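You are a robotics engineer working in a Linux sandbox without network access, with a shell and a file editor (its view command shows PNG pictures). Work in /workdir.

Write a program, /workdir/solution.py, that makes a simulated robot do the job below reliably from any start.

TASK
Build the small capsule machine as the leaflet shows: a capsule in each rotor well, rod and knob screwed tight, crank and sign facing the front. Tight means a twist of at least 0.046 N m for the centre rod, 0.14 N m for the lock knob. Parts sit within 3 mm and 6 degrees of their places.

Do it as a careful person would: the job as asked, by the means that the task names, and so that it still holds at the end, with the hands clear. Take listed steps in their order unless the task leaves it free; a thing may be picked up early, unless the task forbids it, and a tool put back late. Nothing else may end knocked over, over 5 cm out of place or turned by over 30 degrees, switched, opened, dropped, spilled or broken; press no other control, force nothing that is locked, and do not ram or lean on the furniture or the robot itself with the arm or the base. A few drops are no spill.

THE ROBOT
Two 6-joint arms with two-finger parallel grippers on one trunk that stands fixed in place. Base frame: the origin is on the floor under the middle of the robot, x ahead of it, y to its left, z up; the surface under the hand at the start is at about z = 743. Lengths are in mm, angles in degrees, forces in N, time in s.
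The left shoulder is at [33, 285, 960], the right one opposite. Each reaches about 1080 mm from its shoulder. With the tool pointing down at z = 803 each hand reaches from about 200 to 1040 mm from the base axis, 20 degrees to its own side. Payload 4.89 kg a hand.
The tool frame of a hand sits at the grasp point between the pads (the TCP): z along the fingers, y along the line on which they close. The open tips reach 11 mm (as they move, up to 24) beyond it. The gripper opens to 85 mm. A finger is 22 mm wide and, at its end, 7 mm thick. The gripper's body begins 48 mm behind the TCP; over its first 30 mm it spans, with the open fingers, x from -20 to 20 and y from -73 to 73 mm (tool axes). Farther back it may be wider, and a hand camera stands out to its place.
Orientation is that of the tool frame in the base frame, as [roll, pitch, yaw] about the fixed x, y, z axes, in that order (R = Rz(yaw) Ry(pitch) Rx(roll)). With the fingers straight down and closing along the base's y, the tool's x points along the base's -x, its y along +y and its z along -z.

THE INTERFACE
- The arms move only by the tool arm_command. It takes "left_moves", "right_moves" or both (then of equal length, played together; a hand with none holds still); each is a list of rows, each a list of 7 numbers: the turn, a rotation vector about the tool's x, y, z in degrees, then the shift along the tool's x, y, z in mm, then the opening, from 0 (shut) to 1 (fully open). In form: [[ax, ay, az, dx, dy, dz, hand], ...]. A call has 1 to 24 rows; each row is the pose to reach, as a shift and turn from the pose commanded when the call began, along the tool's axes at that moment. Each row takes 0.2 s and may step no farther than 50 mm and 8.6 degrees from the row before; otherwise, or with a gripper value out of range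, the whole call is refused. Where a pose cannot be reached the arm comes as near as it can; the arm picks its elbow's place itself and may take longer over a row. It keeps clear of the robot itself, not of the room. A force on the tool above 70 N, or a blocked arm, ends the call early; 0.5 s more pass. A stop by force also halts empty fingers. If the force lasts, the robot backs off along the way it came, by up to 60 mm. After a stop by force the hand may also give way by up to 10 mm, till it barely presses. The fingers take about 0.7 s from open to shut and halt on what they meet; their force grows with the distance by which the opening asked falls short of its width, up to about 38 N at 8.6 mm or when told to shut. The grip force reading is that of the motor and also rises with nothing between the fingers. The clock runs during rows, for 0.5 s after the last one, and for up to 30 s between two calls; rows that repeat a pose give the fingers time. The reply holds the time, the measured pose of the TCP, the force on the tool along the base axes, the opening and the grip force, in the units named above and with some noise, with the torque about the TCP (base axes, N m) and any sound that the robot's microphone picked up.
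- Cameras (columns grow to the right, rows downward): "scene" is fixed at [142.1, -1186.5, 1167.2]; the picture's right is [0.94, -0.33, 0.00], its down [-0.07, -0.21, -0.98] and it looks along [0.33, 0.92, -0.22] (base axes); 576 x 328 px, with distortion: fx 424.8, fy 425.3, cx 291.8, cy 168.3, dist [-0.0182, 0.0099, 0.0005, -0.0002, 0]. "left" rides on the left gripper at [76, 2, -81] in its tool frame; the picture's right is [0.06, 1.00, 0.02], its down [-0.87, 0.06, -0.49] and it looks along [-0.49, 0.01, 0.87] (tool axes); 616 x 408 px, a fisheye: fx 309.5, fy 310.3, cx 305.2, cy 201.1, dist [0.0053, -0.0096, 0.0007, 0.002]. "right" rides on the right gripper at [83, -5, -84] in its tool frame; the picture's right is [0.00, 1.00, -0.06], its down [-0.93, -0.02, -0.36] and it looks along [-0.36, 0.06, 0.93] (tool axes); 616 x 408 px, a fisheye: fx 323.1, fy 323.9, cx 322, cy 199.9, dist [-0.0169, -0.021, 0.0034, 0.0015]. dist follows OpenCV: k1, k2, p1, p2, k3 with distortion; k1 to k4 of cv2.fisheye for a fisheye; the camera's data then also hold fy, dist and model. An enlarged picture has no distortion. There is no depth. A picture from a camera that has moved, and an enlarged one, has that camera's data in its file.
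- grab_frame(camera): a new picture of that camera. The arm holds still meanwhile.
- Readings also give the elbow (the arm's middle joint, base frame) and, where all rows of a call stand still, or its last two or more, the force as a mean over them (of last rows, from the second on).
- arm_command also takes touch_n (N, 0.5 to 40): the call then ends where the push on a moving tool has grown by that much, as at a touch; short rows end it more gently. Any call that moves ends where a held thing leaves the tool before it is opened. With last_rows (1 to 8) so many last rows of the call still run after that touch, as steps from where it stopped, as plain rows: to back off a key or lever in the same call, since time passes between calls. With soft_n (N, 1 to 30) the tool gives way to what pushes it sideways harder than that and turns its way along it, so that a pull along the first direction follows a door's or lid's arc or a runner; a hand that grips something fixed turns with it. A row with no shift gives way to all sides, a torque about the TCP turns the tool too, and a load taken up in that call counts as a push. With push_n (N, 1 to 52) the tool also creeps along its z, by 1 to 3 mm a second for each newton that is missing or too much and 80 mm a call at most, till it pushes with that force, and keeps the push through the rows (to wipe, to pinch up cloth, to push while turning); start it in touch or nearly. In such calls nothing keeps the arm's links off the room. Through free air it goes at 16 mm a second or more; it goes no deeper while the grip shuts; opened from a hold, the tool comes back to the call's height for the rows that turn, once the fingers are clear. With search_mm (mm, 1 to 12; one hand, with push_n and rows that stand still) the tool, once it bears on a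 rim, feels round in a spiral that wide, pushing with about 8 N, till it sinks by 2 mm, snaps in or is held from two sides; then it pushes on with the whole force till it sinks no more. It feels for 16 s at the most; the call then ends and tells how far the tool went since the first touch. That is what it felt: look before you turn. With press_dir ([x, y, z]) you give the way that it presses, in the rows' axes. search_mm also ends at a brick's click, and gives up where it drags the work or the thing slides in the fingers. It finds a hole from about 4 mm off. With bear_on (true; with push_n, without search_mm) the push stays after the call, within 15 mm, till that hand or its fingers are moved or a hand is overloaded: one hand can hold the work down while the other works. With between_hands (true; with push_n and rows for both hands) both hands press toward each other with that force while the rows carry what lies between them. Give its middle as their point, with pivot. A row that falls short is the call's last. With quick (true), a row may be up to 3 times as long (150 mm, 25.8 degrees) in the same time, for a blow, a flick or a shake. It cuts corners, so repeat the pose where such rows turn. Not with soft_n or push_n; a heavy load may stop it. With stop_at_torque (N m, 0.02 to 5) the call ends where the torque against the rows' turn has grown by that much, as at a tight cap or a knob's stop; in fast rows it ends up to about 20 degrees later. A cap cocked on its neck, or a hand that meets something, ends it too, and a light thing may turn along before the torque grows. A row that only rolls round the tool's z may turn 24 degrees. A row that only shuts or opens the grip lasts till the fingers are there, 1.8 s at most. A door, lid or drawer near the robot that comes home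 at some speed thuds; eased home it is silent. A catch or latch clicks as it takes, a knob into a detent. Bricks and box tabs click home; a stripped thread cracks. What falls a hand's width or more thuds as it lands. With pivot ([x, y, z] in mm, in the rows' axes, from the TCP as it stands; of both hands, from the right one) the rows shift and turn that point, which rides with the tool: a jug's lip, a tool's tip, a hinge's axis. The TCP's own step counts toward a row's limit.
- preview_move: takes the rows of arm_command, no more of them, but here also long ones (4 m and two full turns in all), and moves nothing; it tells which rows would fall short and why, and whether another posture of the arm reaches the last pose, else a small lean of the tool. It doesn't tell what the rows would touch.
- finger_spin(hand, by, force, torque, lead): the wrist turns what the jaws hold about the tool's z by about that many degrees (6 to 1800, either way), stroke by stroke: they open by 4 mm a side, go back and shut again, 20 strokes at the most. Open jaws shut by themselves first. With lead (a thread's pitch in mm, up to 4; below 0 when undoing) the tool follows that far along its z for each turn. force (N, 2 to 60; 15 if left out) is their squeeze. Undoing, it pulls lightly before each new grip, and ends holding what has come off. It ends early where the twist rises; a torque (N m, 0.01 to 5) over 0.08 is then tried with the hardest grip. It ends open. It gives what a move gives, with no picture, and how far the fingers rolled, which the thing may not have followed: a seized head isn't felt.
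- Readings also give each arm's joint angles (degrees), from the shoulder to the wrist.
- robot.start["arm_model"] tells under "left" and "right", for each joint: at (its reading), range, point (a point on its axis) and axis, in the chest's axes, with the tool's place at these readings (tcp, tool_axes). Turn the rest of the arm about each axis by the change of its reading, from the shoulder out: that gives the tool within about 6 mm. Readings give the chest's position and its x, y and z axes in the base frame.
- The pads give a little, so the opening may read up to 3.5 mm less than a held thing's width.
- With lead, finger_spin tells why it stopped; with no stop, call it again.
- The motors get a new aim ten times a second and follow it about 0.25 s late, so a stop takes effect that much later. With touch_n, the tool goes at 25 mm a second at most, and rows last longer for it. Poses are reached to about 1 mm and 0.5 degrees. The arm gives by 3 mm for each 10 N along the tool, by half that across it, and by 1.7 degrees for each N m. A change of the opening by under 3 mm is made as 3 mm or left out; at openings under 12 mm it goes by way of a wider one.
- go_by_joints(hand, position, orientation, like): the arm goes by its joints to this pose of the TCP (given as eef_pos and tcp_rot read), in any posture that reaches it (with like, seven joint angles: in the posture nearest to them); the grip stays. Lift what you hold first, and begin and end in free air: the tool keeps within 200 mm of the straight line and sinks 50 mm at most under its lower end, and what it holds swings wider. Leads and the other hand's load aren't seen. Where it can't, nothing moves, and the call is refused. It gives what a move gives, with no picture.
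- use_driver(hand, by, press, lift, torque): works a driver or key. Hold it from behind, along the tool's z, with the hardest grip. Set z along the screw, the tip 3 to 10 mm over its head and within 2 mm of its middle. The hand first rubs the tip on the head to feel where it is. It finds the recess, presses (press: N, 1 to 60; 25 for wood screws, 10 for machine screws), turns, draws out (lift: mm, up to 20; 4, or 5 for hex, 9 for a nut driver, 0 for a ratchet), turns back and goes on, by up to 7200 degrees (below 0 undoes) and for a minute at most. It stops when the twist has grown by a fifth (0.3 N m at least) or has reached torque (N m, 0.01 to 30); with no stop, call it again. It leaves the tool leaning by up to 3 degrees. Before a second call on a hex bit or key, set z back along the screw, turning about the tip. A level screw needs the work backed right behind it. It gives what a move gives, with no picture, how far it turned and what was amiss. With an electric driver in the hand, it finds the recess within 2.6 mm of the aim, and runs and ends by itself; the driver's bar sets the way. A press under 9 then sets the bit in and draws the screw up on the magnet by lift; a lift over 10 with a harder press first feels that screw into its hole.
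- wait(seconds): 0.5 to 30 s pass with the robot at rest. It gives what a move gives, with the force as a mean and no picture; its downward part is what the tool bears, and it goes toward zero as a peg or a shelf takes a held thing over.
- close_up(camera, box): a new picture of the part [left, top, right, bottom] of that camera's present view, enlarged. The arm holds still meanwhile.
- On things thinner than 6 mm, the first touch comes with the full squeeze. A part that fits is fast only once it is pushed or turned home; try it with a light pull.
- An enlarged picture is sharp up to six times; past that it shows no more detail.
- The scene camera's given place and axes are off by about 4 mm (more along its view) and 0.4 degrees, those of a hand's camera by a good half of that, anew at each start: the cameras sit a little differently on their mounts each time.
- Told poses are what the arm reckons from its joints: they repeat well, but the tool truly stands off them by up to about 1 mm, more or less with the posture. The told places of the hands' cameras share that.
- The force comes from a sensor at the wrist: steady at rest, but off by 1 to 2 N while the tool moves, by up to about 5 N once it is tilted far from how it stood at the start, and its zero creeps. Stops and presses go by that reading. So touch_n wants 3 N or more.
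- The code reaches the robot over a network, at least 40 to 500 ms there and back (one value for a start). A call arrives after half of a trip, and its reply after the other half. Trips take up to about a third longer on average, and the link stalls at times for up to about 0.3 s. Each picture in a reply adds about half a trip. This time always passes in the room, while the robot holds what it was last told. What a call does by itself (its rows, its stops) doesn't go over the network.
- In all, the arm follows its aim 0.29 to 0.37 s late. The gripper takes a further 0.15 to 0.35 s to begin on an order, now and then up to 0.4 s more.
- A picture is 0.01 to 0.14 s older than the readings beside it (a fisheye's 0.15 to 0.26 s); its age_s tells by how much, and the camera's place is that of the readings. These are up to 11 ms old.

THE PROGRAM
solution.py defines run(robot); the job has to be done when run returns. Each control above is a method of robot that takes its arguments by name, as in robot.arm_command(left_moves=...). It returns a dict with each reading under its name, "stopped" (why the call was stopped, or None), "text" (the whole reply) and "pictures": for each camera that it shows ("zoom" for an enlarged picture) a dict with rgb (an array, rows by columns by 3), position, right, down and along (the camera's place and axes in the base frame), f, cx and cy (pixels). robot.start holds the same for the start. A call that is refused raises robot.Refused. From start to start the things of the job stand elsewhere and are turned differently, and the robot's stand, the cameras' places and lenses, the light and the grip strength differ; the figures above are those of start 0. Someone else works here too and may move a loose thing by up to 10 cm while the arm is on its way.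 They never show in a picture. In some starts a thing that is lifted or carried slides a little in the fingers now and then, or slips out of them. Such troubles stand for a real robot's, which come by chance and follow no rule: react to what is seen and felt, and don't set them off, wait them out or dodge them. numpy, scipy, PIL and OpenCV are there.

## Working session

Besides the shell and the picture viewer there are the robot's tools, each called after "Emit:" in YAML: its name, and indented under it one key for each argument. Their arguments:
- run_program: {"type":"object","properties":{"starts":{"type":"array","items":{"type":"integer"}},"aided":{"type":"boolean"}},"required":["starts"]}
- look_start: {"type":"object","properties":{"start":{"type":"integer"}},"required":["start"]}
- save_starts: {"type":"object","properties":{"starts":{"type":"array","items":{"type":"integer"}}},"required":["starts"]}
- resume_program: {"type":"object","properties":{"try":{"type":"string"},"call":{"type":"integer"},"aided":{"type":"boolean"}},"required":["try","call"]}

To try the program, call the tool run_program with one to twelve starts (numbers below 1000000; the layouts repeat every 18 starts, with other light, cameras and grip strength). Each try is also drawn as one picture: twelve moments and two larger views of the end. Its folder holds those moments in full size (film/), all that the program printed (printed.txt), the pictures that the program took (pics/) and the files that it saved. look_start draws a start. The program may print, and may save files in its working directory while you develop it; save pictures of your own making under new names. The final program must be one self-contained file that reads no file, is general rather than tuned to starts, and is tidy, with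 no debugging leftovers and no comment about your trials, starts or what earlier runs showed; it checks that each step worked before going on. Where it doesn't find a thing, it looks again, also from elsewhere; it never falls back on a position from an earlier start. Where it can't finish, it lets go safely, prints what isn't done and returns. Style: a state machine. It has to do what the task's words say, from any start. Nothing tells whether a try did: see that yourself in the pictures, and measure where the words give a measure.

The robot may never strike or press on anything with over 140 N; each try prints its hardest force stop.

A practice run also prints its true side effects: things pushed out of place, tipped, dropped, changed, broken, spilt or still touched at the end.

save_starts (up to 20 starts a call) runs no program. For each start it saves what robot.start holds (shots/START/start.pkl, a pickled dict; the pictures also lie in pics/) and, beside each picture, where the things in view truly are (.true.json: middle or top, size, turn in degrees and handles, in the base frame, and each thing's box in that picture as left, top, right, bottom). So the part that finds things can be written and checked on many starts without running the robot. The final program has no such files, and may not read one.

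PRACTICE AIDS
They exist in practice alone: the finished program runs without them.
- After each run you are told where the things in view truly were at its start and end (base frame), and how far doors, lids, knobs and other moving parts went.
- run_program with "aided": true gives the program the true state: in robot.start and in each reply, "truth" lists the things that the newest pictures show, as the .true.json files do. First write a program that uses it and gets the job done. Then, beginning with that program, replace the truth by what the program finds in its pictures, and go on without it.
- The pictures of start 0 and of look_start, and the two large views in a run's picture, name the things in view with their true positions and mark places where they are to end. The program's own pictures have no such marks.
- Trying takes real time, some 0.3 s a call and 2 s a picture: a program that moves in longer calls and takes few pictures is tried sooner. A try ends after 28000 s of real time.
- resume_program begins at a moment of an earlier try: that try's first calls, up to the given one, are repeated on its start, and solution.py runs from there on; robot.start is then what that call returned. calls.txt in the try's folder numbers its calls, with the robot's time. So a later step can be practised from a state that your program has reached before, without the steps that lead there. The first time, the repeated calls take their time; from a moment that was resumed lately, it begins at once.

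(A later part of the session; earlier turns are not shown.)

```bash
cd /workdir; cat src/c_arm.py src/d_vision.py
```

```text
# ---------------------------------------------------------------- the arms

FULL_WIDTH = 85.0
ROLL_LIMIT = 166.0
POINTING_DOWN = turn(Y, 180)


def tip_reach(width):
    """How far the finger tips stand beyond the TCP at an opening."""
    return min(23.8, np.sqrt(57.0 ** 2 - (width / 2 - 5) ** 2) - 32.0)


@functools.lru_cache(maxsize=None)
def hand_shape(width, lens):
    """The gripper with its camera and brackets, in the tool frame."""
    half, tip, (x, y, z) = width / 2, tip_reach(width), lens
    solids = [Block(40, 140, (-95, -48)), Disc(76, (-200, -95)), Block((-58, -30), 40, (-120, -82)),
              Block((x - 14, x + 25), (y - 20, y + 20), (z - 35, z - 1)), Block((36, x), 16, (-125, z - 12))]
    for side in (-1, 1):
        for across, inner, outer, back, front in ((22, half, half + 8, 38, 0), (16, half + 8, half + 14, 38, 5),
                                                  (36, half, half + 34, 58, 38),
                                                  (38, min(half, 9), half / 2 + 54, 76, 58)):
            solids.append(Block(across, (side * inner, side * outer), (tip - back, tip - front)))
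    return Shape(*solids)


def beads(a, b, radius):
    count = 2 + int(length(b - a) / 35)
    return np.c_[np.linspace(a, b, count), np.full(count, radius)]


class Hand:
    """One arm: its readings, the pose it was last sent to, its reach and the room it takes up."""

    def __init__(self, name, start, picture):
        self.name, self.load, self.hold, self.least_width = name, None, np.eye(4), 0.0
        self.read(start)
        self.rest()
        self.opening = self.width
        self.lens = Lens(picture)
        self.told_mount = inverse(self.pose) @ camera_pose(picture)
        self.mount_error = np.eye(4)

        model, chest = start["arm_model"][name], pose(start["chest position"], np.array(start["chest axes"]).T)
        points, axes = carry(chest, model["point"]), np.array(model["axis"]) @ chest[:3, :3].T
        tool = chest @ pose(model["tcp"], np.array(model["tool_axes"]).T)
        self.base = points[0]
        self.hand_length = (tool[:3, 3] - points[5]) @ tool[:3, 2]
        wrist = tool[:3, 3] - self.hand_length * tool[:3, 2]
        self.offset = (wrist - self.base) @ axes[1]
        self.upper, self.fore, self.neck = (length(np.cross(b - a, axes[1])) for a, b in
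                                            ((points[1], points[3]), (points[3], points[4]), (points[4], wrist)))

    def read(self, reply):
        axes = Rotation.from_euler("xyz", reply[self.name + "_tcp_rot"], degrees=True).as_matrix()
        self.pose = pose(reply[self.name + "_eef_pos"], axes)
        self.width = float(np.clip(reply[self.name + "_gripper_width"], 0, FULL_WIDTH))
        self.force = np.array(reply[self.name + "_ft_force"])
        self.torque = np.array(reply[self.name + "_ft_torque"])
        if self.load is not None:
            self.load.pose = self.pose @ self.hold

    def take(self, load, hold):
        self.load, self.hold, self.least_width = load, hold, max(1.0, self.width - 3.5)

    def rest(self):
        """The robot has chosen the commanded pose itself: it is about where the tool stands."""
        self.aim, self.arrivals = self.pose, 1

    def arrive(self, goal):
        """The joints stop a little off their aim, now this way and now that: the mean tells the aim."""
        self.arrivals = 1 if apart(goal, self.pose)[0] > 1.5 else min(self.arrivals + 1, 6)
        self.aim = blend(goal, self.pose, 1 / self.arrivals) if length(self.force) < 8 else goal

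    @property
    def mount(self):
        return self.told_mount @ self.mount_error

    def body(self, tool=None, width=None):
        shape = hand_shape(round(self.width if width is None else width), tuple(np.round(self.told_mount[:3, 3])))
        return Body(shape, self.pose if tool is None else tool)

    def wrist_axes(self, tool):
        """The wrist's centre, the normal of the arm's plane and the way from the forearm's end to the wrist."""
        wrist = tool[:3, 3] - self.hand_length * tool[:3, 2]
        out = wrist - self.base
        angle = np.arctan2(out[1], out[0]) - np.arcsin(np.clip(self.offset / length(out[:2]), -1, 1))
        normal = np.array([-np.sin(angle), np.cos(angle), 0.0])
        return wrist, normal, unit(np.cross(tool[:3, 2], normal))

    def roll(self, tool):
        """The last joint's angle: zero with the camera under the forearm."""
        back = -self.wrist_axes(tool)[2]
        return -heading((back @ tool[:3, 0], back @ tool[:3, 1]))

    def rolled(self, tool, roll):
        return tool @ turn(Z, roll - self.roll(tool))

    def stretch(self, tool):
        wrist, _, neck = self.wrist_axes(tool)
        return length(wrist - self.neck * neck - self.base) / (self.upper + self.fore)

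    def reaches(self, tool, reserve=0.0):
        wrist, normal, _ = self.wrist_axes(tool)
        return (0.27 < self.stretch(tool) < 0.985 - 0.001 * reserve and length((wrist - self.base)[:2]) > 240
                and abs(tool[:3, 2] @ normal) < 0.9 and abs(self.roll(tool)) < ROLL_LIMIT - reserve)

    def links(self, tool=None):
        """Balls (x, y, z, radius) that cover the upper arm, the forearm and the wrist."""
        tool = self.pose if tool is None else tool
        wrist, normal, neck = self.wrist_axes(tool)
        knuckle, side = wrist - self.neck * neck, self.offset * normal
        end = knuckle - side
        span, along = length(end - self.base), unit(end - self.base)
        reach = (span ** 2 + self.upper ** 2 - self.fore ** 2) / (2 * span)
        elbow = self.base + along * reach + np.cross(along, normal) * np.sqrt(max(self.upper ** 2 - reach ** 2, 0))
        return (beads(self.base + side, elbow + side, 68), beads(elbow, end, 52),
                np.vstack([beads(end - 0.1 * side, knuckle, 50), beads(knuckle - 15 * neck, wrist, 48),
                           beads(wrist - 20 * tool[:3, 2], wrist + 50 * tool[:3, 2], 46)]))

    def looking(self, target, distance, azimuth, dip):
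        """The tool pose at which the camera looks at the target along an azimuth, dipping below the level."""
        slant = np.degrees(np.arctan2(-self.mount[0, 2], self.mount[2, 2]))
        tool = turn(Z, azimuth) @ turn(Y, dip + slant - 90) @ POINTING_DOWN
        camera = tool @ self.mount
        return pose(target - distance * camera[:3, 2] - camera[:3, 3]) @ tool

    def path(self, start, goal, step=45.0, turn_step=8.0):
        """Poses along a straight line, rolling the way round that the last joint allows."""
        tilt = np.cross(start[:3, 2], goal[:3, 2])
        angle = np.degrees(np.arctan2(length(tilt), start[:3, 2] @ goal[:3, 2]))
        rolls = self.roll(start), self.roll(goal)
        count = 1
        while True:
            poses = [self.rolled(pose(start[:3, 3] + share * (goal[:3, 3] - start[:3, 3]),
                                      (turn(unit(tilt), share * angle) @ start)[:3, :3]),
                                 rolls[0] + share * (rolls[1] - rolls[0]))
                     for share in np.arange(1, count + 1) / count]
            worst = np.max([apart(a, b) for a, b in zip([start] + poses, poses)] / np.array([step, turn_step]))
            worst = max(worst, abs(rolls[1] - rolls[0]) / count / 90)
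            if worst <= 1 or count > 200:
                return poses
            count = int(np.ceil(count * worst))


class Trouble(Exception):
    """A step cannot go on as planned."""


class Rig:
    """The robot's controls, in terms of poses in the base frame."""

    def __init__(self, robot):
        self.robot = robot
        self.hands = [Hand(name, robot.start, robot.start["pictures"][name]) for name in HANDS]

    def other(self, hand):
        return self.hands[hand is self.hands[0]]

    def call(self, control, **arguments):
        try:
            reply = getattr(self.robot, control)(**arguments)
        except self.robot.Refused as refusal:
            raise Trouble(f"{control} was refused: {refusal}") from refusal
        for hand in self.hands:
            if hand.name + "_eef_pos" in reply:
                hand.read(reply)
        return reply

    def follow(self, hand, poses, **options):
        """Play the poses as rows; the result is why the robot stopped early, or None."""
        for first in range(0, len(poses), 24):
            steps = [inverse(hand.aim) @ goal for goal in poses[first:first + 24]]
            rows = [[*map(float, (*rotation_vector(s), *s[:3, 3], hand.opening / FULL_WIDTH))] for s in steps]
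            reply = self.call("arm_command", **{hand.name + "_moves": rows}, **options)
            if hand.load is not None and hand.width < hand.least_width:
                hand.load = None
                hand.rest()
                raise Trouble("it slipped out of the fingers")
            if reply["stopped"] or "push_n" in options:
                hand.rest()
                return reply["stopped"]
            hand.aim = hand.aim @ steps[-1]
        hand.arrive(poses[-1])
        return None

    def slide(self, hand, *goals, step=40.0, settle=2, **options):
        starts = (hand.aim, *goals)
        poses = [p for a, b in zip(starts, goals) for p in hand.path(a, b, step)]
        return self.follow(hand, poses + [goals[-1]] * settle, **options)

    def feel(self, hand, *goals, step=4.0, force=4.0):
        """Move slowly, and stop at a touch."""
        return self.slide(hand, *goals, step=step, settle=1, touch_n=force)

    def set_jaws(self, hand, width):
        hand.opening = float(np.clip(width, 0, FULL_WIDTH))
        self.follow(hand, [hand.aim])

    def frame(self, hand):
        picture = self.call("grab_frame", camera=hand.name)["pictures"][hand.name]
        return View(picture, hand, self.hands)

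    def close_up(self, hand, centre, radius):
        """An enlarged picture of a ball of space."""
        whole = hand.lens
        local = carry(inverse(hand.pose @ hand.mount), centre)
        half = float(np.clip(whole.f[0] * np.arctan2(radius, length(local)), whole.size[0] / 12, 200))
        u, v = np.clip(whole.pixels(local), half, whole.size - half)
        box = [int(u - half), int(v - half), int(u + half), int(v + half)]
        return View(self.call("close_up", camera=hand.name, box=box)["pictures"]["zoom"], hand, self.hands)


# ---------------------------------------------------------------- pictures

def camera_pose(picture):
    axes = np.array([picture["right"], picture["down"], picture["along"]], float).T
    return pose(picture["position"], Rotation.from_matrix(axes).as_matrix())


class Lens:
    def __init__(self, picture):
        self.f = np.array([picture["f"], picture.get("fy", picture["f"])])
        self.centre = np.array([picture["cx"], picture["cy"]])
        self.size = np.array(picture["rgb"].shape[1::-1])
        self.fisheye = picture["dist"] if picture.get("model") == "fisheye" else None

    def pixels(self, local):
        if self.fisheye is None:
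            return self.centre + self.f * local[..., :2] / np.maximum(local[..., 2:], 1.0)
        off = np.maximum(np.hypot(local[..., 0], local[..., 1]), 1e-9)
        angle = np.arctan2(off, local[..., 2])
        bent = angle * np.polyval([*self.fisheye[::-1], 1.0], angle ** 2)
        return self.centre + self.f * local[..., :2] * (bent / off)[..., None]


EDGE_BINS = 12


def slope_products(image):
    du, dv = (cv2.Scharr(image, cv2.CV_32F, *order, scale=1 / 32) for order in ((1, 0), (0, 1)))
    return [cv2.transform(product, np.ones((1, 3))) for product in (du * du, dv * dv, du * dv)]


class View:
    """A picture from a hand's camera, with the grippers as they stood."""

    def __init__(self, picture, hand, hands):
        self.rgb, self.lens, self.hand = picture["rgb"], Lens(picture), hand
        self.pose = camera_pose(picture) @ hand.mount_error
        fingers = Shape(hand.body().shape.solids[0], *hand.body().shape.solids[5:])
        self.screens = [Body(fingers, hand.pose)] + [h.body() for h in hands if h is not hand]
        self.edge_maps = {}

    @property
    def eye(self):
        return self.pose[:3, 3]

    def pixels(self, points):
        return self.lens.pixels(carry(inverse(self.pose), points))

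    def grain(self, point):
        """Millimetres to a pixel at a point."""
        return length(point - self.eye) / self.lens.f[0]

    def shows(self, points, screens=()):
        pixels = self.pixels(points)
        shown = ((pixels > 3) & (pixels < self.lens.size - 4)).all(-1)
        if self.lens.fisheye is not None:
            shown &= length(pixels - self.lens.centre) < 0.48 * self.lens.size[0]
        rays = unit(points - self.eye)
        for screen in dict.fromkeys((*self.screens, *screens)):
            if (length(np.cross(rays[shown], screen.middle - self.eye)) < screen.radius).any():
                shown[shown] = ~screen.hides(points[shown], self.eye)
        return shown

    def edges(self, body, screens=()):
        """The body's edge points that show, with their tangents, in the body's frame."""
        rows = body.shape.edges(body.local(self.eye))
        return rows[self.shows(body.world(rows[:, :3]), [s for s in screens if s is not body])]

    def normals(self, points, tangents):
        along = self.pixels(points + 0.1 * tangents) - self.pixels(points)
        return unit(np.c_[-along[:, 1], along[:, 0]])

    def clear(self):
        """One at the pixels that lie in the lens's circle and show no gripper, zero elsewhere."""
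        mask = np.zeros(self.rgb.shape[:2], np.float32)
        cv2.circle(mask, tuple(map(int, self.lens.centre)), int(0.49 * self.lens.size[0]), 1, -1)
        for screen in self.screens:
            for solid in screen.shape.solids:
                cv2.fillConvexPoly(mask, cv2.convexHull(np.int32(self.pixels(screen.world(solid.skin(20))))), 0)
        return cv2.erode(mask, np.ones((9, 9)), borderValue=0)

    def tones(self):
        """The picture on a scale on which an edge is about as strong in shade as in light."""
        return 100 * np.log(self.rgb.astype(np.float32) + 25)

    def smooth(self):
        return cv2.GaussianBlur(self.tones, (0, 0), 0.9)

    def tint(self):
        """Red and blue against green at each pixel, with the colour cast taken out."""
        tint = self.smooth[..., [0, 2]] - self.smooth[..., [1]]
        bright, white = tint[::3, ::3][self.rgb[::3, ::3].min(-1) > 90], np.zeros(2)
        for _ in range(4):
            near = length(bright - white) < 11
            white = bright[near].mean(0) if near.sum() > 50 else white
        return (tint - white).astype(np.float32)

    def noise(self):
        blurred = cv2.blur(self.smooth, (1, 5))
        return max(0.3, float(np.median(length(blurred[:, 1:] - blurred[:, :-1]))))

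    def nearest_edges(self, pixels, normals, reach):
        """Across each point, the offset in pixels to the likeliest edge, and how clear that edge is."""
        offsets = np.arange(-reach - 1, reach + 1.01, 0.5)
        profile = 0
        for aside in range(-2, 3):
            at = (pixels + aside * normals[:, ::-1] * (1, -1))[:, None] + offsets[:, None] * normals[:, None]
            profile = profile + cv2.remap(self.smooth, at.astype(np.float32), None, cv2.INTER_LINEAR,
                                          borderMode=cv2.BORDER_REPLICATE) / 5
        slope = length(profile[:, 2:] - profile[:, :-2]) / self.noise
        before, here, after, offsets = slope[:, :-2], slope[:, 1:-1], slope[:, 2:], offsets[2:-2]
        merit = ((here >= before) & (here > after)) * here / (here + 10) * np.exp(-(offsets / reach) ** 2)
        best = np.arange(len(pixels)), merit.argmax(1)
        between = 0.5 * (before[best] - after[best]) / np.minimum(before[best] - 2 * here[best] + after[best], -1e-6)
        clarity = np.clip((here[best] - 2) / 3, 0, 1) * (merit[best] > 0)
        return offsets[best[1]] + 0.5 * np.clip(between, -0.5, 0.5), clarity

    def edge_map(self, shrink, spread):
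        """For each direction, how well each pixel of the shrunken picture suits an edge across it."""
        if (shrink, spread) not in self.edge_maps:
            small = cv2.resize(self.tones, None, fx=1 / shrink, fy=1 / shrink, interpolation=cv2.INTER_AREA)
            uu, vv, uv = slope_products(cv2.GaussianBlur(small, (0, 0), 0.6))
            direction, power = 0.5 * np.arctan2(2 * uv, uu - vv), uu + vv
            strength = power / (power + max(6.0, 5 * np.median(power)))
            maps = [strength * np.cos(direction - np.float32(np.pi * i / EDGE_BINS)) ** 12 for i in range(EDGE_BINS)]
            if spread:
                patch = cv2.getStructuringElement(cv2.MORPH_ELLIPSE, (2 * spread + 1,) * 2)
                maps = [cv2.dilate(m, patch) for m in maps]
            maps = np.array([cv2.GaussianBlur(m, (0, 0), 0.7 + 0.3 * spread) for m in maps])
            self.edge_maps[shrink, spread] = maps - 0.6 * maps.mean(0)
        return self.edge_maps[shrink, spread]


def lookup(image, pixels, *layer):
    rows, columns = image.shape[-2:]
    u, v = np.moveaxis(np.rint(pixels).astype(int), -1, 0)
    return image[(*layer, np.clip(v, 0, rows - 1), np.clip(u, 0, columns - 1))]


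def thinned(rows, count):
    return rows[np.linspace(0, len(rows) - 1, min(count, len(rows))).astype(int)]


def edge_support(views, body, offsets, tolerance, screens=()):
    """How well the pictures bear out the body's edges at each of the offsets, within a tolerance in mm."""
    total, weight = np.zeros(len(offsets)), 0.2
    for view in views:
        rows = view.edges(body, screens)
        if len(rows) < 12:
            continue
        slack = tolerance / view.grain(body.middle)
        shrink = int(np.clip(slack / 1.5, 1, 4))
        share, rows = min(1.0, len(rows) / (2 * body.radius)), thinned(rows, 90)
        points = body.world(rows[:, :3])
        normals = view.normals(points, rows[:, 3:] @ body.pose[:3, :3].T)
        bins = np.rint(np.arctan2(normals[:, 1], normals[:, 0]) / np.pi * EDGE_BINS).astype(int) % EDGE_BINS
        pixels = (view.pixels(points + offsets[:, None]) + 0.5) / shrink - 0.5
        total += share * lookup(view.edge_map(shrink, int(np.clip(slack / shrink - 0.5, 0, 3))), pixels, bins).mean(1)
        weight += share
    return total / weight


def grid(reach, step, first=X, second=Y):
    ticks = np.arange(-round(reach / step), round(reach / step) + 1) * step
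    return np.array([a * first + b * second for a in ticks for b in ticks if np.hypot(a, b) <= reach + 0.1])


def about(point, rotation):
    return pose(point) @ rotation @ pose(-point)


# ---------------------------------------------------------------- fitting shapes to pictures

class Freedom:
    """A small unknown motion that some bodies and views share.

    The spread is that of three shifts, three turns and the scale; each member has a frame in which they count.
    """

    def __init__(self, frames, spread):
        self.frames, self.spread, self.value = frames, spread, np.zeros(7)

    def stiffness(self):
        return np.maximum(np.r_[self.spread, np.zeros(7 - len(self.spread))], 1e-4) ** -2.0

    def move_to(self, value):
        step = twist(value) @ inverse(twist(self.value))
        for member, frame in self.frames.items():
            member.pose = frame @ step @ inverse(frame) @ member.pose
            if isinstance(member, Body) and len(self.spread) == 7:
                member.scale *= 1 + value[6] - self.value[6]
        self.value = value


def free(body, spread, riders=()):
    return Freedom(dict.fromkeys((body, *riders), pose(body.middle)), spread)


FINE = (2.5, 1.6, 1.0, 0.6, 0.5)


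def fit(views, bodies, freedoms, screens=(), reaches=FINE):
    """Use the freedoms to lay the bodies' edges on those in the pictures; gives the share of edges found."""
    prior = np.concatenate([f.stiffness() for f in freedoms])

    def measure(view, body, rows, reach):
        points = body.world(rows[:, :3])
        pixels, normals = view.pixels(points), view.normals(points, rows[:, 3:] @ body.pose[:3, :3].T)
        grain = view.grain(body.middle)
        window = max(2.0, reach / grain)
        offsets, clarity = view.nearest_edges(pixels, normals, window)
        gain = np.stack([((view.pixels(points + 0.01 * axis) - pixels) * normals).sum(1) / 0.01
                         for axis in (X, Y, Z)], 1)
        jacobian = np.zeros((len(points), len(freedoms), 7))
        for (i, freedom), (member, sign) in itertools.product(enumerate(freedoms), ((body, 1), (view, -1))):
            if member in freedom.frames:
                axes, lever = freedom.frames[member][:3, :3], points - freedom.frames[member][:3, 3]
                growth = (gain * (points - body.pose[:3, 3])).sum(1) * (len(freedom.spread) == 7)
                jacobian[:, i] += sign * np.c_[gain @ axes, np.radians(np.cross(lever, gain) @ axes), growth]
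        error = np.hypot(0.7, 0.25 / grain)
        return np.c_[offsets / error, clarity, np.full(len(points), 0.3 * window / error),
                     jacobian.reshape(len(points), -1) / error]

    for round_, reach in enumerate(reaches):
        if round_ in (0, 2):
            shown = [(view, body, view.edges(body, (*bodies, *screens))) for view in views for body in bodies]
        table = [measure(view, body, rows, reach) for view, body, rows in shown if len(rows)]
        if not table:
            return 0.0
        table = np.vstack(table)
        (offsets, clarity, softness), jacobian = table[:, :3].T, table[:, 3:]
        values = np.concatenate([f.value for f in freedoms])
        change = np.zeros(len(values))
        for _ in range(8):
            weights = clarity / (1 + ((offsets - jacobian @ change) / softness) ** 2) ** 2
            change = np.linalg.solve(jacobian.T @ (jacobian * weights[:, None]) + np.diag(prior),
                                     jacobian.T @ (weights * offsets) - prior * values)
        for freedom, value in zip(freedoms, (values + change).reshape(-1, 7)):
            freedom.move_to(value)
    found = (clarity > 0.3) & (np.abs(offsets - jacobian @ change) < 1.7 * softness)
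    return found.sum() / max(20, len(found))


def search(views, bodies, freedom, guesses, offsets, screens=(), tolerance=1.2, tries=3):
    """Fit from the most promising guesses for a freedom, each at its best offset; gives the share found."""
    sign, trials, results = 1 if bodies[0] in freedom.frames else -1, [], []
    axes = next(iter(freedom.frames.values()))[:3, :3]
    for guess in guesses:
        freedom.move_to(np.r_[guess, np.zeros(7 - len(guess))])
        support = sum(body.radius * edge_support(views, body, offsets, tolerance, screens) for body in bodies)
        trials.append((support.max(), freedom.value + np.r_[sign * offsets[support.argmax()] @ axes, 0, 0, 0, 0]))
    for _, value in sorted(trials, key=lambda trial: -trial[0])[:tries]:
        freedom.move_to(value)
        found = fit(views, bodies, [freedom], screens, np.geomspace(1.5 * tolerance, 0.5, 5))
        results.append((found, freedom.value))
    share, value = max(results, key=lambda result: result[0])
    freedom.move_to(value)
    return share


def turns_about(axis, angles):
    return [np.r_[0, 0, 0, angle * axis] for angle in angles]


def lock_on(view, bodies, centre, screens, reach, ranges, angles):
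    """Shift and turn a view till it agrees with the bodies; gives that freedom and the share found."""
    freedom = Freedom({view: pose(centre)}, (9, 9, 9, 0.3, 0.3, 9))
    guesses = [np.r_[farther * unit(view.eye - centre), 0, 0, angle] for farther in ranges for angle in angles]
    return freedom, search([view], bodies, freedom, guesses, grid(reach, 1.0, *view.pose[:3, :2].T), screens, tries=4)
```

```bash
cd /workdir; cat src/e_find.py src/f_room.py
```

```text
# ---------------------------------------------------------------- finding things on the table

CELL = 2.5
LAYER = 4.0
SKY = 1e5 * Z


def likeness(view, colour):
    """How much each pixel looks like a colour."""
    strength, hue = cv2.cartToPolar(view.tint[..., 0], view.tint[..., 1], angleInDegrees=True)
    return (np.clip(3 - 2 * np.abs(wrap(hue - colour.hue)) / colour.leeway, 0, 1)
            * np.clip(1 + np.minimum(strength - colour.least, colour.most - strength) / 8, 0, 1))


class Chart:
    """Several views laid onto level planes over a part of the table."""

    def __init__(self, views, table, low, high):
        self.views, self.table, self.layers = views, table, {}
        ticks = [np.arange(a, b, CELL, dtype=np.float32) for a, b in zip(low[:2], high[:2])]
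        self.cells = np.stack(np.meshgrid(*ticks, [table], indexing="ij"), -1)[:, :, 0]

    def laid(self, view, image, height):
        """The image on the plane at a height, and how much each cell of it counts."""
        knots = self.cells[::4, ::4] + height * Z
        pixels, trust = (cv2.warpAffine(np.float32(values), 4 * np.eye(2, 3), self.cells.shape[1::-1],
                                        borderMode=cv2.BORDER_REPLICATE)
                         for values in (view.pixels(knots), unit(view.eye - knots)[..., 2] ** 6))
        return (cv2.remap(image, pixels, None, cv2.INTER_LINEAR, borderMode=cv2.BORDER_REPLICATE),
                cv2.remap(view.clear, pixels, None, cv2.INTER_NEAREST) * trust)

    def mean(self, laid):
        return sum(image * weight for image, weight in laid) / (0.05 + sum(weight for _, weight in laid))

    def layer(self, index):
        """The edges at one height, as the cosine and the sine of twice their normal's angle."""
        if index not in self.layers:
            laid = []
            for view in self.views:
                image, weight = self.laid(view, view.smooth, index * LAYER)
                yy, xx, xy = slope_products(image)
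                laid.append((np.array([xx - yy, 2 * xy]) / (xx + yy + 25 + 4 * view.noise ** 2), weight))
            self.layers[index] = [cv2.GaussianBlur(half, (0, 0), 0.6) for half in self.mean(laid)]
        return self.layers[index]

    def colour(self, body):
        height, size = body.middle[2] - self.table, int(body.radius / CELL) + 1
        laid = [self.laid(view, likeness(view, COLOURS[body.name]), 1.3 * height) for view in self.views]
        return cv2.blur(self.mean(laid), (size, size))

    def peaks(self, group, allowed, count):
        """The motions over the table that bring a group of bodies to its likeliest places."""
        centre, points, tangents = group[0].middle * (1, 1, 0) + self.table * Z, [], []
        for body in group:
            rows = body.shape.edges(body.local(SKY))
            world, along = body.world(rows[:, :3]), rows[:, 3:] @ body.pose[:3, :3].T
            hidden = [other.hides(world, SKY) for other in group] + [np.abs(along[:, 2]) > 0.95]
            hidden += [world[:, 2] > self.table + 30] * (body.name == "leaflet")
            points.append(world[~np.any(hidden, 0)] - centre)
            tangents.append(along[~np.any(hidden, 0)])
        rows = thinned(np.c_[np.vstack(points), np.vstack(tangents)], 120)
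        reach = length(rows[:, :2]).max()
        pad, (height, width) = int(reach / CELL) + 2, allowed.shape
        levels = np.rint(rows[:, 2] / LAYER).astype(int)
        layers = {level: [np.pad(half, pad) for half in self.layer(level)] for level in set(levels)}
        top, top_angle = np.zeros((2, height, width), np.float32)
        for angle in np.arange(0, 360, np.degrees(1.6 * CELL / reach)):
            score, turned = np.zeros((height, width), np.float32), carry(turn(Z, angle), rows.reshape(-1, 2, 3))
            for (point, tangent), level in zip(turned, levels):
                i, j = pad + np.rint(point[:2] / CELL).astype(int)
                normal = 2 * np.radians(heading(tangent) + 90)
                for half, factor in zip(layers[level], (np.cos(normal), np.sin(normal))):
                    cv2.scaleAdd(half[i:i + height, j:j + width], factor / len(rows), score, score)
            top_angle[score > top], top = angle, np.maximum(top, score)
        top = top * allowed * (0.15 + self.colour(group[0]) if group[0].name in COLOURS else 1)
        motions = []
        while len(motions) < count and top.max() > 0:
            cell = np.unravel_index(top.argmax(), top.shape)
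            motions.append(pose(self.cells[cell]) @ turn(Z, top_angle[cell]) @ pose(-centre))
            top[length(self.cells - self.cells[cell]) < 20] = 0
        return motions


def table_borders(views, table):
    """The far and the side edges of the table, where the wood ends: rows of an outward normal and a distance."""
    chart = Chart(views, table, (330, -1200), (1400, 1200))
    steps, wood = [], []
    for view in views:
        tint, weight = chart.laid(view, view.tint, 0)
        seen = np.float32(cv2.erode(weight, np.ones((7, 7))) > 0.003)
        typical = np.median(tint[(weight > 0.3) & (length(tint) > 15) & (tint[..., 0] > 0)], 0)
        share = cv2.GaussianBlur(np.clip(tint @ typical / (typical @ typical), 0, 1), (0, 0), 1)
        steps.append((-np.dstack(np.gradient(share)), seen[..., None]))
        wood.append((length(tint - typical) < 0.35 * length(typical), seen))
    steps, wood, cells = (a[::2, ::2] for a in (chart.mean(steps), chart.mean(wood), chart.cells))

    def border(angle):
        normal = turn(Z, angle)[:3, 0]
        bins = np.rint(cells @ normal / 5 + 400).astype(int).ravel()
        step = np.convolve(np.bincount(bins, (steps @ normal[:2]).ravel()), (1, 2, 2, 2, 1), "same")
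        beyond = np.roll(np.cumsum(np.bincount(bins, wood.ravel())[::-1])[::-1], -3)
        score = step - beyond / 15
        return score.max(), np.r_[normal, 5 * (score.argmax() - 400)]

    outlines = [[border(angle + side) for side in (0, 90, -90)] for angle in range(-40, 41)]
    return np.array([row for _, row in max(outlines, key=lambda sides: sum(score for score, _ in sides))])


def resting(body, tilt, table):
    """The body lying on the table with a tilt about its x."""
    body = body.moved(turn(X, tilt))
    return body.moved(shift(z=table - body.skin[:, 2].min()) @ body.pose)


def colour_share(views, patches, screens=()):
    """The share of the visible points of the patches (points, colour) that show their colour."""
    samples = [lookup(likeness(view, colour), view.pixels(points[view.shows(points, screens)]))
               for view in views for points, colour in patches]
    return float(np.concatenate([[0.3] * 3, *samples]).mean())


def merit(views, group, screens):
    """How well edges and colours bear out a group of bodies: about 0.5 where it is, under 0.2 elsewhere."""
    body, screens = group[0], [*group, *screens]
    result = max(edge_support(views, member, np.zeros((1, 3)), 1.5, screens)[0] for member in group)
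    if body.name in COLOURS:
        result *= min(1.0, 0.3 + 1.5 * colour_share(views, [(thinned(body.skin, 400), COLOURS[body.name])], screens))
    patches = [(member.world(patch.skin(4)), colour) for member in group
               for patch, colour in PATCHES.get(member.name, ())]
    return result * (0.5 + 0.7 * colour_share(views, patches, screens) if patches else 1)


def settle(views, group, screens, reach, tolerance, spread=(0.5, 0, 0, 20)):
    """Copies of a standing group, fitted in each of its look-alike turns, with their merits."""
    body, rated = group[0], []
    centre = body.pose[:3, 3] if body.pose[2, 2] > 0.99 else body.middle
    nudges = turns_about(Z, np.arange(-2, 3) * np.degrees(1.5 * tolerance / body.radius))
    for angle in LOOK_ALIKE.get(body.name, (0,)):
        copies = [member.moved(about(centre, turn(Z, angle)) @ member.pose) for member in group]
        freedom = Freedom(dict.fromkeys(copies, pose(centre)), (reach, reach, *spread))
        others = [screen for screen in screens if screen not in group]
        search(views, copies, freedom, nudges, grid(reach, tolerance / 1.3), others, tolerance, tries=2)
        rated.append((merit(views, copies, others), copies[0]))
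    return rated


def best(rated):
    return max(rated, key=lambda entry: entry[0], default=(0.0, None))


class Finder:
    """Finds the things on the table in a set of views."""

    def __init__(self, views, room):
        self.views, self.room = views, room
        back, left, right = room.borders
        corners = [back[:3] * (back[3] - depth) + side[:3] * side[3] for depth in (0, 850) for side in (left, right)]
        self.chart = Chart(views, room.table, np.min(corners, 0), np.max(corners, 0))

    def free_cells(self):
        cells = self.chart.cells
        allowed = (cells @ self.room.borders[:, :3].T < self.room.borders[:, 3]).all(-1)
        for thing in self.room.things:
            if thing.name == "leaflet":
                local = thing.local(cells)
                allowed &= (np.abs(local[..., 0]) > thing.shape.high[0]) | (local[..., 1] < 0)
            else:
                local = thing.local(cells + (thing.middle[2] - self.room.table) * Z)
                allowed &= ((local < thing.shape.low) | (local > thing.shape.high)).any(-1)
        return allowed

    def rate(self, group, *settings):
        body = group[0]
        views = [view for view in self.views if view.shows(thinned(body.skin, 30), self.room.things).mean() > 0.4]
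        views.sort(key=lambda view: view.grain(body.middle))
        return best(settle(views[:4], group, self.room.things, *(settings or (5.0, 2.0))))

    def anywhere(self, group, count, *settings):
        return [self.rate([body.moved(motion @ body.pose) for body in group], *settings)
                for motion in self.chart.peaks(group, self.free_cells(), count)]

    def add(self, name, count):
        """Add up to so many things of a kind to the room, looking in their holder first."""
        room, (holder, places) = self.room, HOLDERS.get(name, ("", ()))
        model = Body(SHAPES[name], np.eye(4), room.scale, name)
        wanted = len(room.named(name)) + count

        def accept(rated, least):
            log('find', name, sorted(round(m, 2) for m, _ in rated)[::-1][:count + 2])  #D
            for rating, body in sorted(rated, key=lambda entry: -entry[0]):
                known = room.named(name)
                if rating > least and len(known) < wanted and all(length(body.middle - k.middle) > 20 for k in known):
                    room.things.append(body)

        accept([self.rate([model.moved(thing.pose @ pose(np.array(place) * thing.scale))], 3.0, 2.0)
                for thing in room.named(holder) for place in places], 0.17 if name == "rod" else 0.25)
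        if len(room.named(name)) < wanted:
            accept([entry for tilt in TILTS.get(name, (0,))
                    for entry in self.anywhere([resting(model, tilt, room.table)], count + 1)], 0.25)

    def leaflet(self):
        model, rated = resting(Body(SHAPES["leaflet"], np.eye(4), 1.0, "leaflet"), -25, self.room.table), []
        for motion in self.chart.peaks([model], self.free_cells(), 12):
            body = model.moved(motion @ model.pose)
            if body.pose[0, 1] < 0:
                body.pose = about(body.pose[:3, 3], turn(Z, 180)) @ body.pose
            if colour_share(self.views, [(thinned(body.skin, 400), TEAL)]) > 0.01:
                freedom = Freedom({body: pose(body.pose[:3, 3])}, (30, 30, 3, 0, 0, 5, 0.1))
                guesses = [np.r_[np.zeros(6), growth] for growth in np.arange(-0.1, 0.07, 0.02)]
                offsets = np.outer(np.arange(-40, 41, 4), body.pose[:3, 0])
                search(self.views, [body], freedom, guesses, offsets, tolerance=6.0, tries=1)
                rated.append((merit(self.views, [body], ()), body))
        return best(rated)


# ---------------------------------------------------------------- planning

@dataclass
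class Plan:
    """How one hand takes a part and where it puts it: on its seat, or on the table if there is no base."""

    hand: Hand
    grasp: Grasp
    opening: float
    base: Body
    seat: np.ndarray
    way: np.ndarray

    def hold(self, scale):
        """The part's pose in the tool frame."""
        tips = pose(self.grasp.tips[:3, 3] * scale, self.grasp.tips[:3, :3])
        return shift(z=tip_reach(self.grasp.width * scale)) @ inverse(tips)

    def stations(self):
        """The part's poses along its way in."""
        origin = self.base.pose if self.base else np.eye(4)
        return [origin @ pose(offset) @ self.seat for offset in self.way]


def ball_gap(a, b):
    return (length(a[:, None, :3] - b[:, :3]) - a[:, None, 3] - b[:, 3]).min()


def hand_balls(hand, tool):
    centres = [(0, 0, -10), (0, 0, -65), (0, 0, -140), hand.told_mount[:3, 3] + (6, 0, -16)]
    return np.c_[carry(tool, centres), (62, 75, 45, 32)]


BACK_OFF = 55.0
LIFT = 35.0
SET_DOWN = np.array([LIFT * Z, 10 * Z, 0 * Z])


class Room:
    """The table, the things on it, and the ways that are free among them."""

    def __init__(self, hands, table):
        self.hands, self.table, self.scale, self.things = hands, table, 1.0, []
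        self.borders = None  # far, left and right; walls stand at the first two
        self.front = None

    def named(self, name):
        return [thing for thing in self.things if thing.name == name]

    def cloud(self, *left_out):
        return np.vstack([np.zeros((0, 3))] + [thing.skin for thing in self.things if thing not in left_out])

    def gap(self, hand, tool, width, cloud, load=None):
        """The least distance from the hand, its arm and its load to the points and the table."""
        body, links = hand.body(tool, width), hand.links(tool)
        corners = body.world([corner for s in body.shape.solids for corner in itertools.product(*zip(s.low, s.high))])
        balls, walls = np.vstack(links[1:]), self.borders[:2]
        gaps = [body.distance(cloud, 30), 2 + 2 * (corners[:, 2].min() - self.table),
                (walls[:, 3] - balls[:, :3] @ walls[:, :3].T - balls[:, 3:]).min() - 15,
                (walls[:, 3] - corners @ walls[:, :3].T).min() - 15,
                (balls[:, 2] - balls[:, 3]).min() - self.table - 10,
                2 * ball_gap(hand_balls(hand, tool)[1:], np.vstack(links[:2]))]
        high = cloud[cloud[:, 2] > (balls[:, 2] - balls[:, 3]).min() - 40]
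        if len(high):
            gaps.append(ball_gap(balls, np.c_[high[::3], np.full(len(high[::3]), 10)]))
        if load is not None:
            gaps += [load.distance(cloud, 30), load.skin[:, 2].min() - self.table]
        return min(gaps)

    def arm_gap(self, hand, tool, other_tool=None):
        other = self.hands[hand is self.hands[0]]
        other_tool = other.pose if other_tool is None else other_tool
        return ball_gap(np.vstack([*hand.links(tool), hand_balls(hand, tool)]),
                        np.vstack([*other.links(other_tool), hand_balls(other, other_tool)]))

    def allows(self, hand, tool, width, cloud, margin):
        return hand.reaches(tool, reserve=8) and self.gap(hand, tool, width, cloud) > margin

    def route(self, hand, goal):
        """The corners of the lowest free way to the goal, or None."""
        start, cloud, width = hand.aim, self.cloud(hand.load), max(hand.width, hand.opening)

        def gaps(tool):
            load = hand.load and hand.load.moved(tool @ hand.hold)
            return np.array([self.gap(hand, tool, width, cloud, load), self.arm_gap(hand, tool)])

        ends = [(tool[:3, 3], gaps(tool) - 1.5) for tool in (start, goal)]

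        def passes(tool, margin):
            needed = np.min([gap + margin / 70 * length(tool[:3, 3] - end) for end, gap in ends], 0)
            near_end = min(length(tool[:3, 3] - end) for end, _ in ends) < 30
            return (near_end or hand.reaches(tool, reserve=-9)) and (gaps(tool) > np.minimum(needed, margin)).all()

        def corner(tool, height, pull):
            return pose(unit((hand.base - tool[:3, 3]) * (1, 1, 0)) * pull + Z * max(0.0, height - tool[2, 3])) @ tool

        ways, top = [[goal]], max(start[2, 3], goal[2, 3])
        for pull, rise in itertools.product((0, 90, 200), (15, 50, 100, 160, 230, 300)):
            ways.append([corner(start, top + rise, pull), corner(goal, top + rise, pull), goal])
            if pull:
                ways.append([shift(z=30) @ start, *ways[-1][:2], shift(z=30) @ goal, goal])
        for margin, way in itertools.product((20, 8, 2), ways):
            if all(passes(tool, margin) for a, b in zip([start] + way, way) for tool in hand.path(a, b, 25, 12)):
                return way
        return None

    def take_opening(self, plan, part, cloud, margin):
        """The widest opening at which the fingers get round the part, or None."""
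        tool = part.pose @ inverse(plan.hold(part.scale))
        for extra in (18, 10):
            width = min(FULL_WIDTH, plan.grasp.width * part.scale + extra)
            poses = [tool @ shift(z=-back) for back in (0, BACK_OFF / 2, BACK_OFF)] + [shift(z=LIFT) @ tool]
            if all(self.allows(plan.hand, p, width, cloud, margin) for p in poses):
                return width
        return None

    def way_in(self, plan, part, cloud, margin, spare):
        """The plan's way, cut short by up to the spare length where the hand would touch; None if it cannot go."""
        width, back = plan.grasp.width * part.scale, unit(plan.way[-2] - plan.way[-1])
        for short in np.arange(0, spare + 0.1, 2):
            way = np.vstack([plan.way[:-1], plan.way[-1] + short * back])
            tools = [p @ inverse(plan.hold(part.scale)) for p in replace(plan, way=way).stations()]
            tools.append(tools[-1] @ shift(z=-LIFT))
            if not all(plan.hand.reaches(tool, reserve=8) for tool in tools):
                return None
            if all(self.gap(plan.hand, tool, w, cloud) > margin for tool in tools[::-1] for w in (width, width + 9)):
                return way
        return None

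    def transfer(self, part, grasps, base, seats, way, spare=0.0, hands=None):
        """The handiest plan that brings the part to one of the seats, or None."""
        cloud, options = self.cloud(part), []
        for hand, grasp in itertools.product(hands or self.hands, grasps):
            plan = Plan(hand, grasp, 0.0, base, np.eye(4), way)
            to_tool = inverse(plan.hold(part.scale))
            take = part.pose @ to_tool
            if take[2, 2] > -0.3 or not hand.reaches(take, reserve=8):
                continue
            for seat in seats:
                put = replace(plan, seat=seat).stations()[0] @ to_tool
                if put[2, 2] < 0.1 and hand.reaches(put, reserve=8):
                    rolls = hand.roll(take), hand.roll(put)
                    cost = (grasp.cost + 4 * hand.stretch(take) + 2 * hand.stretch(put) ** 4
                            + (abs(rolls[0]) + abs(rolls[1]) + abs(rolls[0] - rolls[1])) / 300)
                    options.append((cost, replace(plan, seat=seat)))
        options.sort(key=lambda option: option[0])
        for margin in (8.0, 3.0, 0.7):
            openings = {}
            for _, plan in options:
                key = plan.hand, plan.grasp
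                if key not in openings:
                    openings[key] = self.take_opening(plan, part, cloud, margin)
                way_in = openings[key] and self.way_in(plan, part, cloud, 0.7 if base else margin, spare)
                if way_in is not None:
                    return replace(plan, opening=openings[key], way=way_in)
        return None

    def fitting(self, part, step, base, places):
        seats = [pose(np.array(place) * part.scale) @ turn(Z, angle) for place in places for angle in step.turns]
        return self.transfer(part, GRASPS[part.name], base, seats, np.array(step.way) * part.scale, step.spare)

    def can_put(self, part, step, base):
        """Whether some hand could bring the part in, however it had taken it."""
        cloud, way = self.cloud(part), np.array(step.way) * part.scale
        plans = (Plan(hand, grasp, 0.0, base, pose(np.array(step.seats[0]) * part.scale), way)
                 for hand in self.hands for grasp in GRASPS[part.name])
        return any(self.way_in(plan, part, cloud, 0.7, step.spare) is not None for plan in plans)

    def places(self, body, near, count):
        """Poses in which the body could stand clear of the other things: roomy spots near a point come first."""
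        spots = grid(450, 20) + (600, 0, self.table)
        foot = np.r_[body.middle[:2], body.skin[:, 2].min() if body.pose[2, 2] < 0.99 else body.pose[2, 3]]
        reach = length((body.skin - foot)[:, :2]).max()
        space = KDTree(self.cloud(body)[:, :2]).query(spots[:, :2])[0] - reach
        inside = np.c_[self.borders[:, 3] - spots @ self.borders[:, :3].T - 100,
                       spots @ self.borders[0, :3] - self.front].min(1) - reach
        cost = np.where((space > 6) & (inside > 0), length(spots - near) - 3 * np.minimum(space, 70), np.inf)
        poses = []
        for _ in range(count):
            if np.isfinite(cost.min()):
                spot = spots[cost.argmin()]
                cost[length(spots - spot) < 70] = np.inf
                poses += [pose(spot) @ turn(Z, angle) @ pose(-foot) @ body.pose
                          for angle in sorted(range(-150, 181, 30), key=abs)]
        return poses

    def shifting(self, body, place):
        return self.transfer(body, GRASPS[body.name], None, [place], SET_DOWN)

    def first_allowed(self, hand, tools):
        cloud = self.cloud(hand.load)
        return next((tool for tool in tools if self.allows(hand, tool, FULL_WIDTH, cloud, 25)), None)

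    def parking(self, hand):
        tools = [hand.rolled(pose((hand.base[0] + 320, aside * hand.base[1], self.table + 330)) @ POINTING_DOWN, 0)
                 for aside in np.arange(1.0, 0.1, -0.1)]
        tool = self.first_allowed(hand, tools)
        return tools[-1] if tool is None else tool

    def viewpoint(self, hand, target, cost, distances, dips, keep_from=()):
        """The free tool pose of least cost(azimuth, dip, distance) from which the camera sees the target."""
        cloud, outward = self.cloud(), heading(target - hand.base)
        options = itertools.product(outward + np.arange(-150, 151, 15), dips, distances)
        for azimuth, dip, distance in sorted(options, key=lambda o: cost(*o) + abs(o[0] - outward) / 200):
            tool = hand.looking(target, distance, azimuth, dip)
            eye = (tool @ hand.mount)[:3, 3]
            if (self.allows(hand, tool, FULL_WIDTH, cloud, 25)
                    and not any(leaflet.hides(target[None], eye)[0] for leaflet in self.named("leaflet"))
                    and all(self.arm_gap(hand, tool, other) > 40 for other in keep_from)):
                return tool
        return None
```

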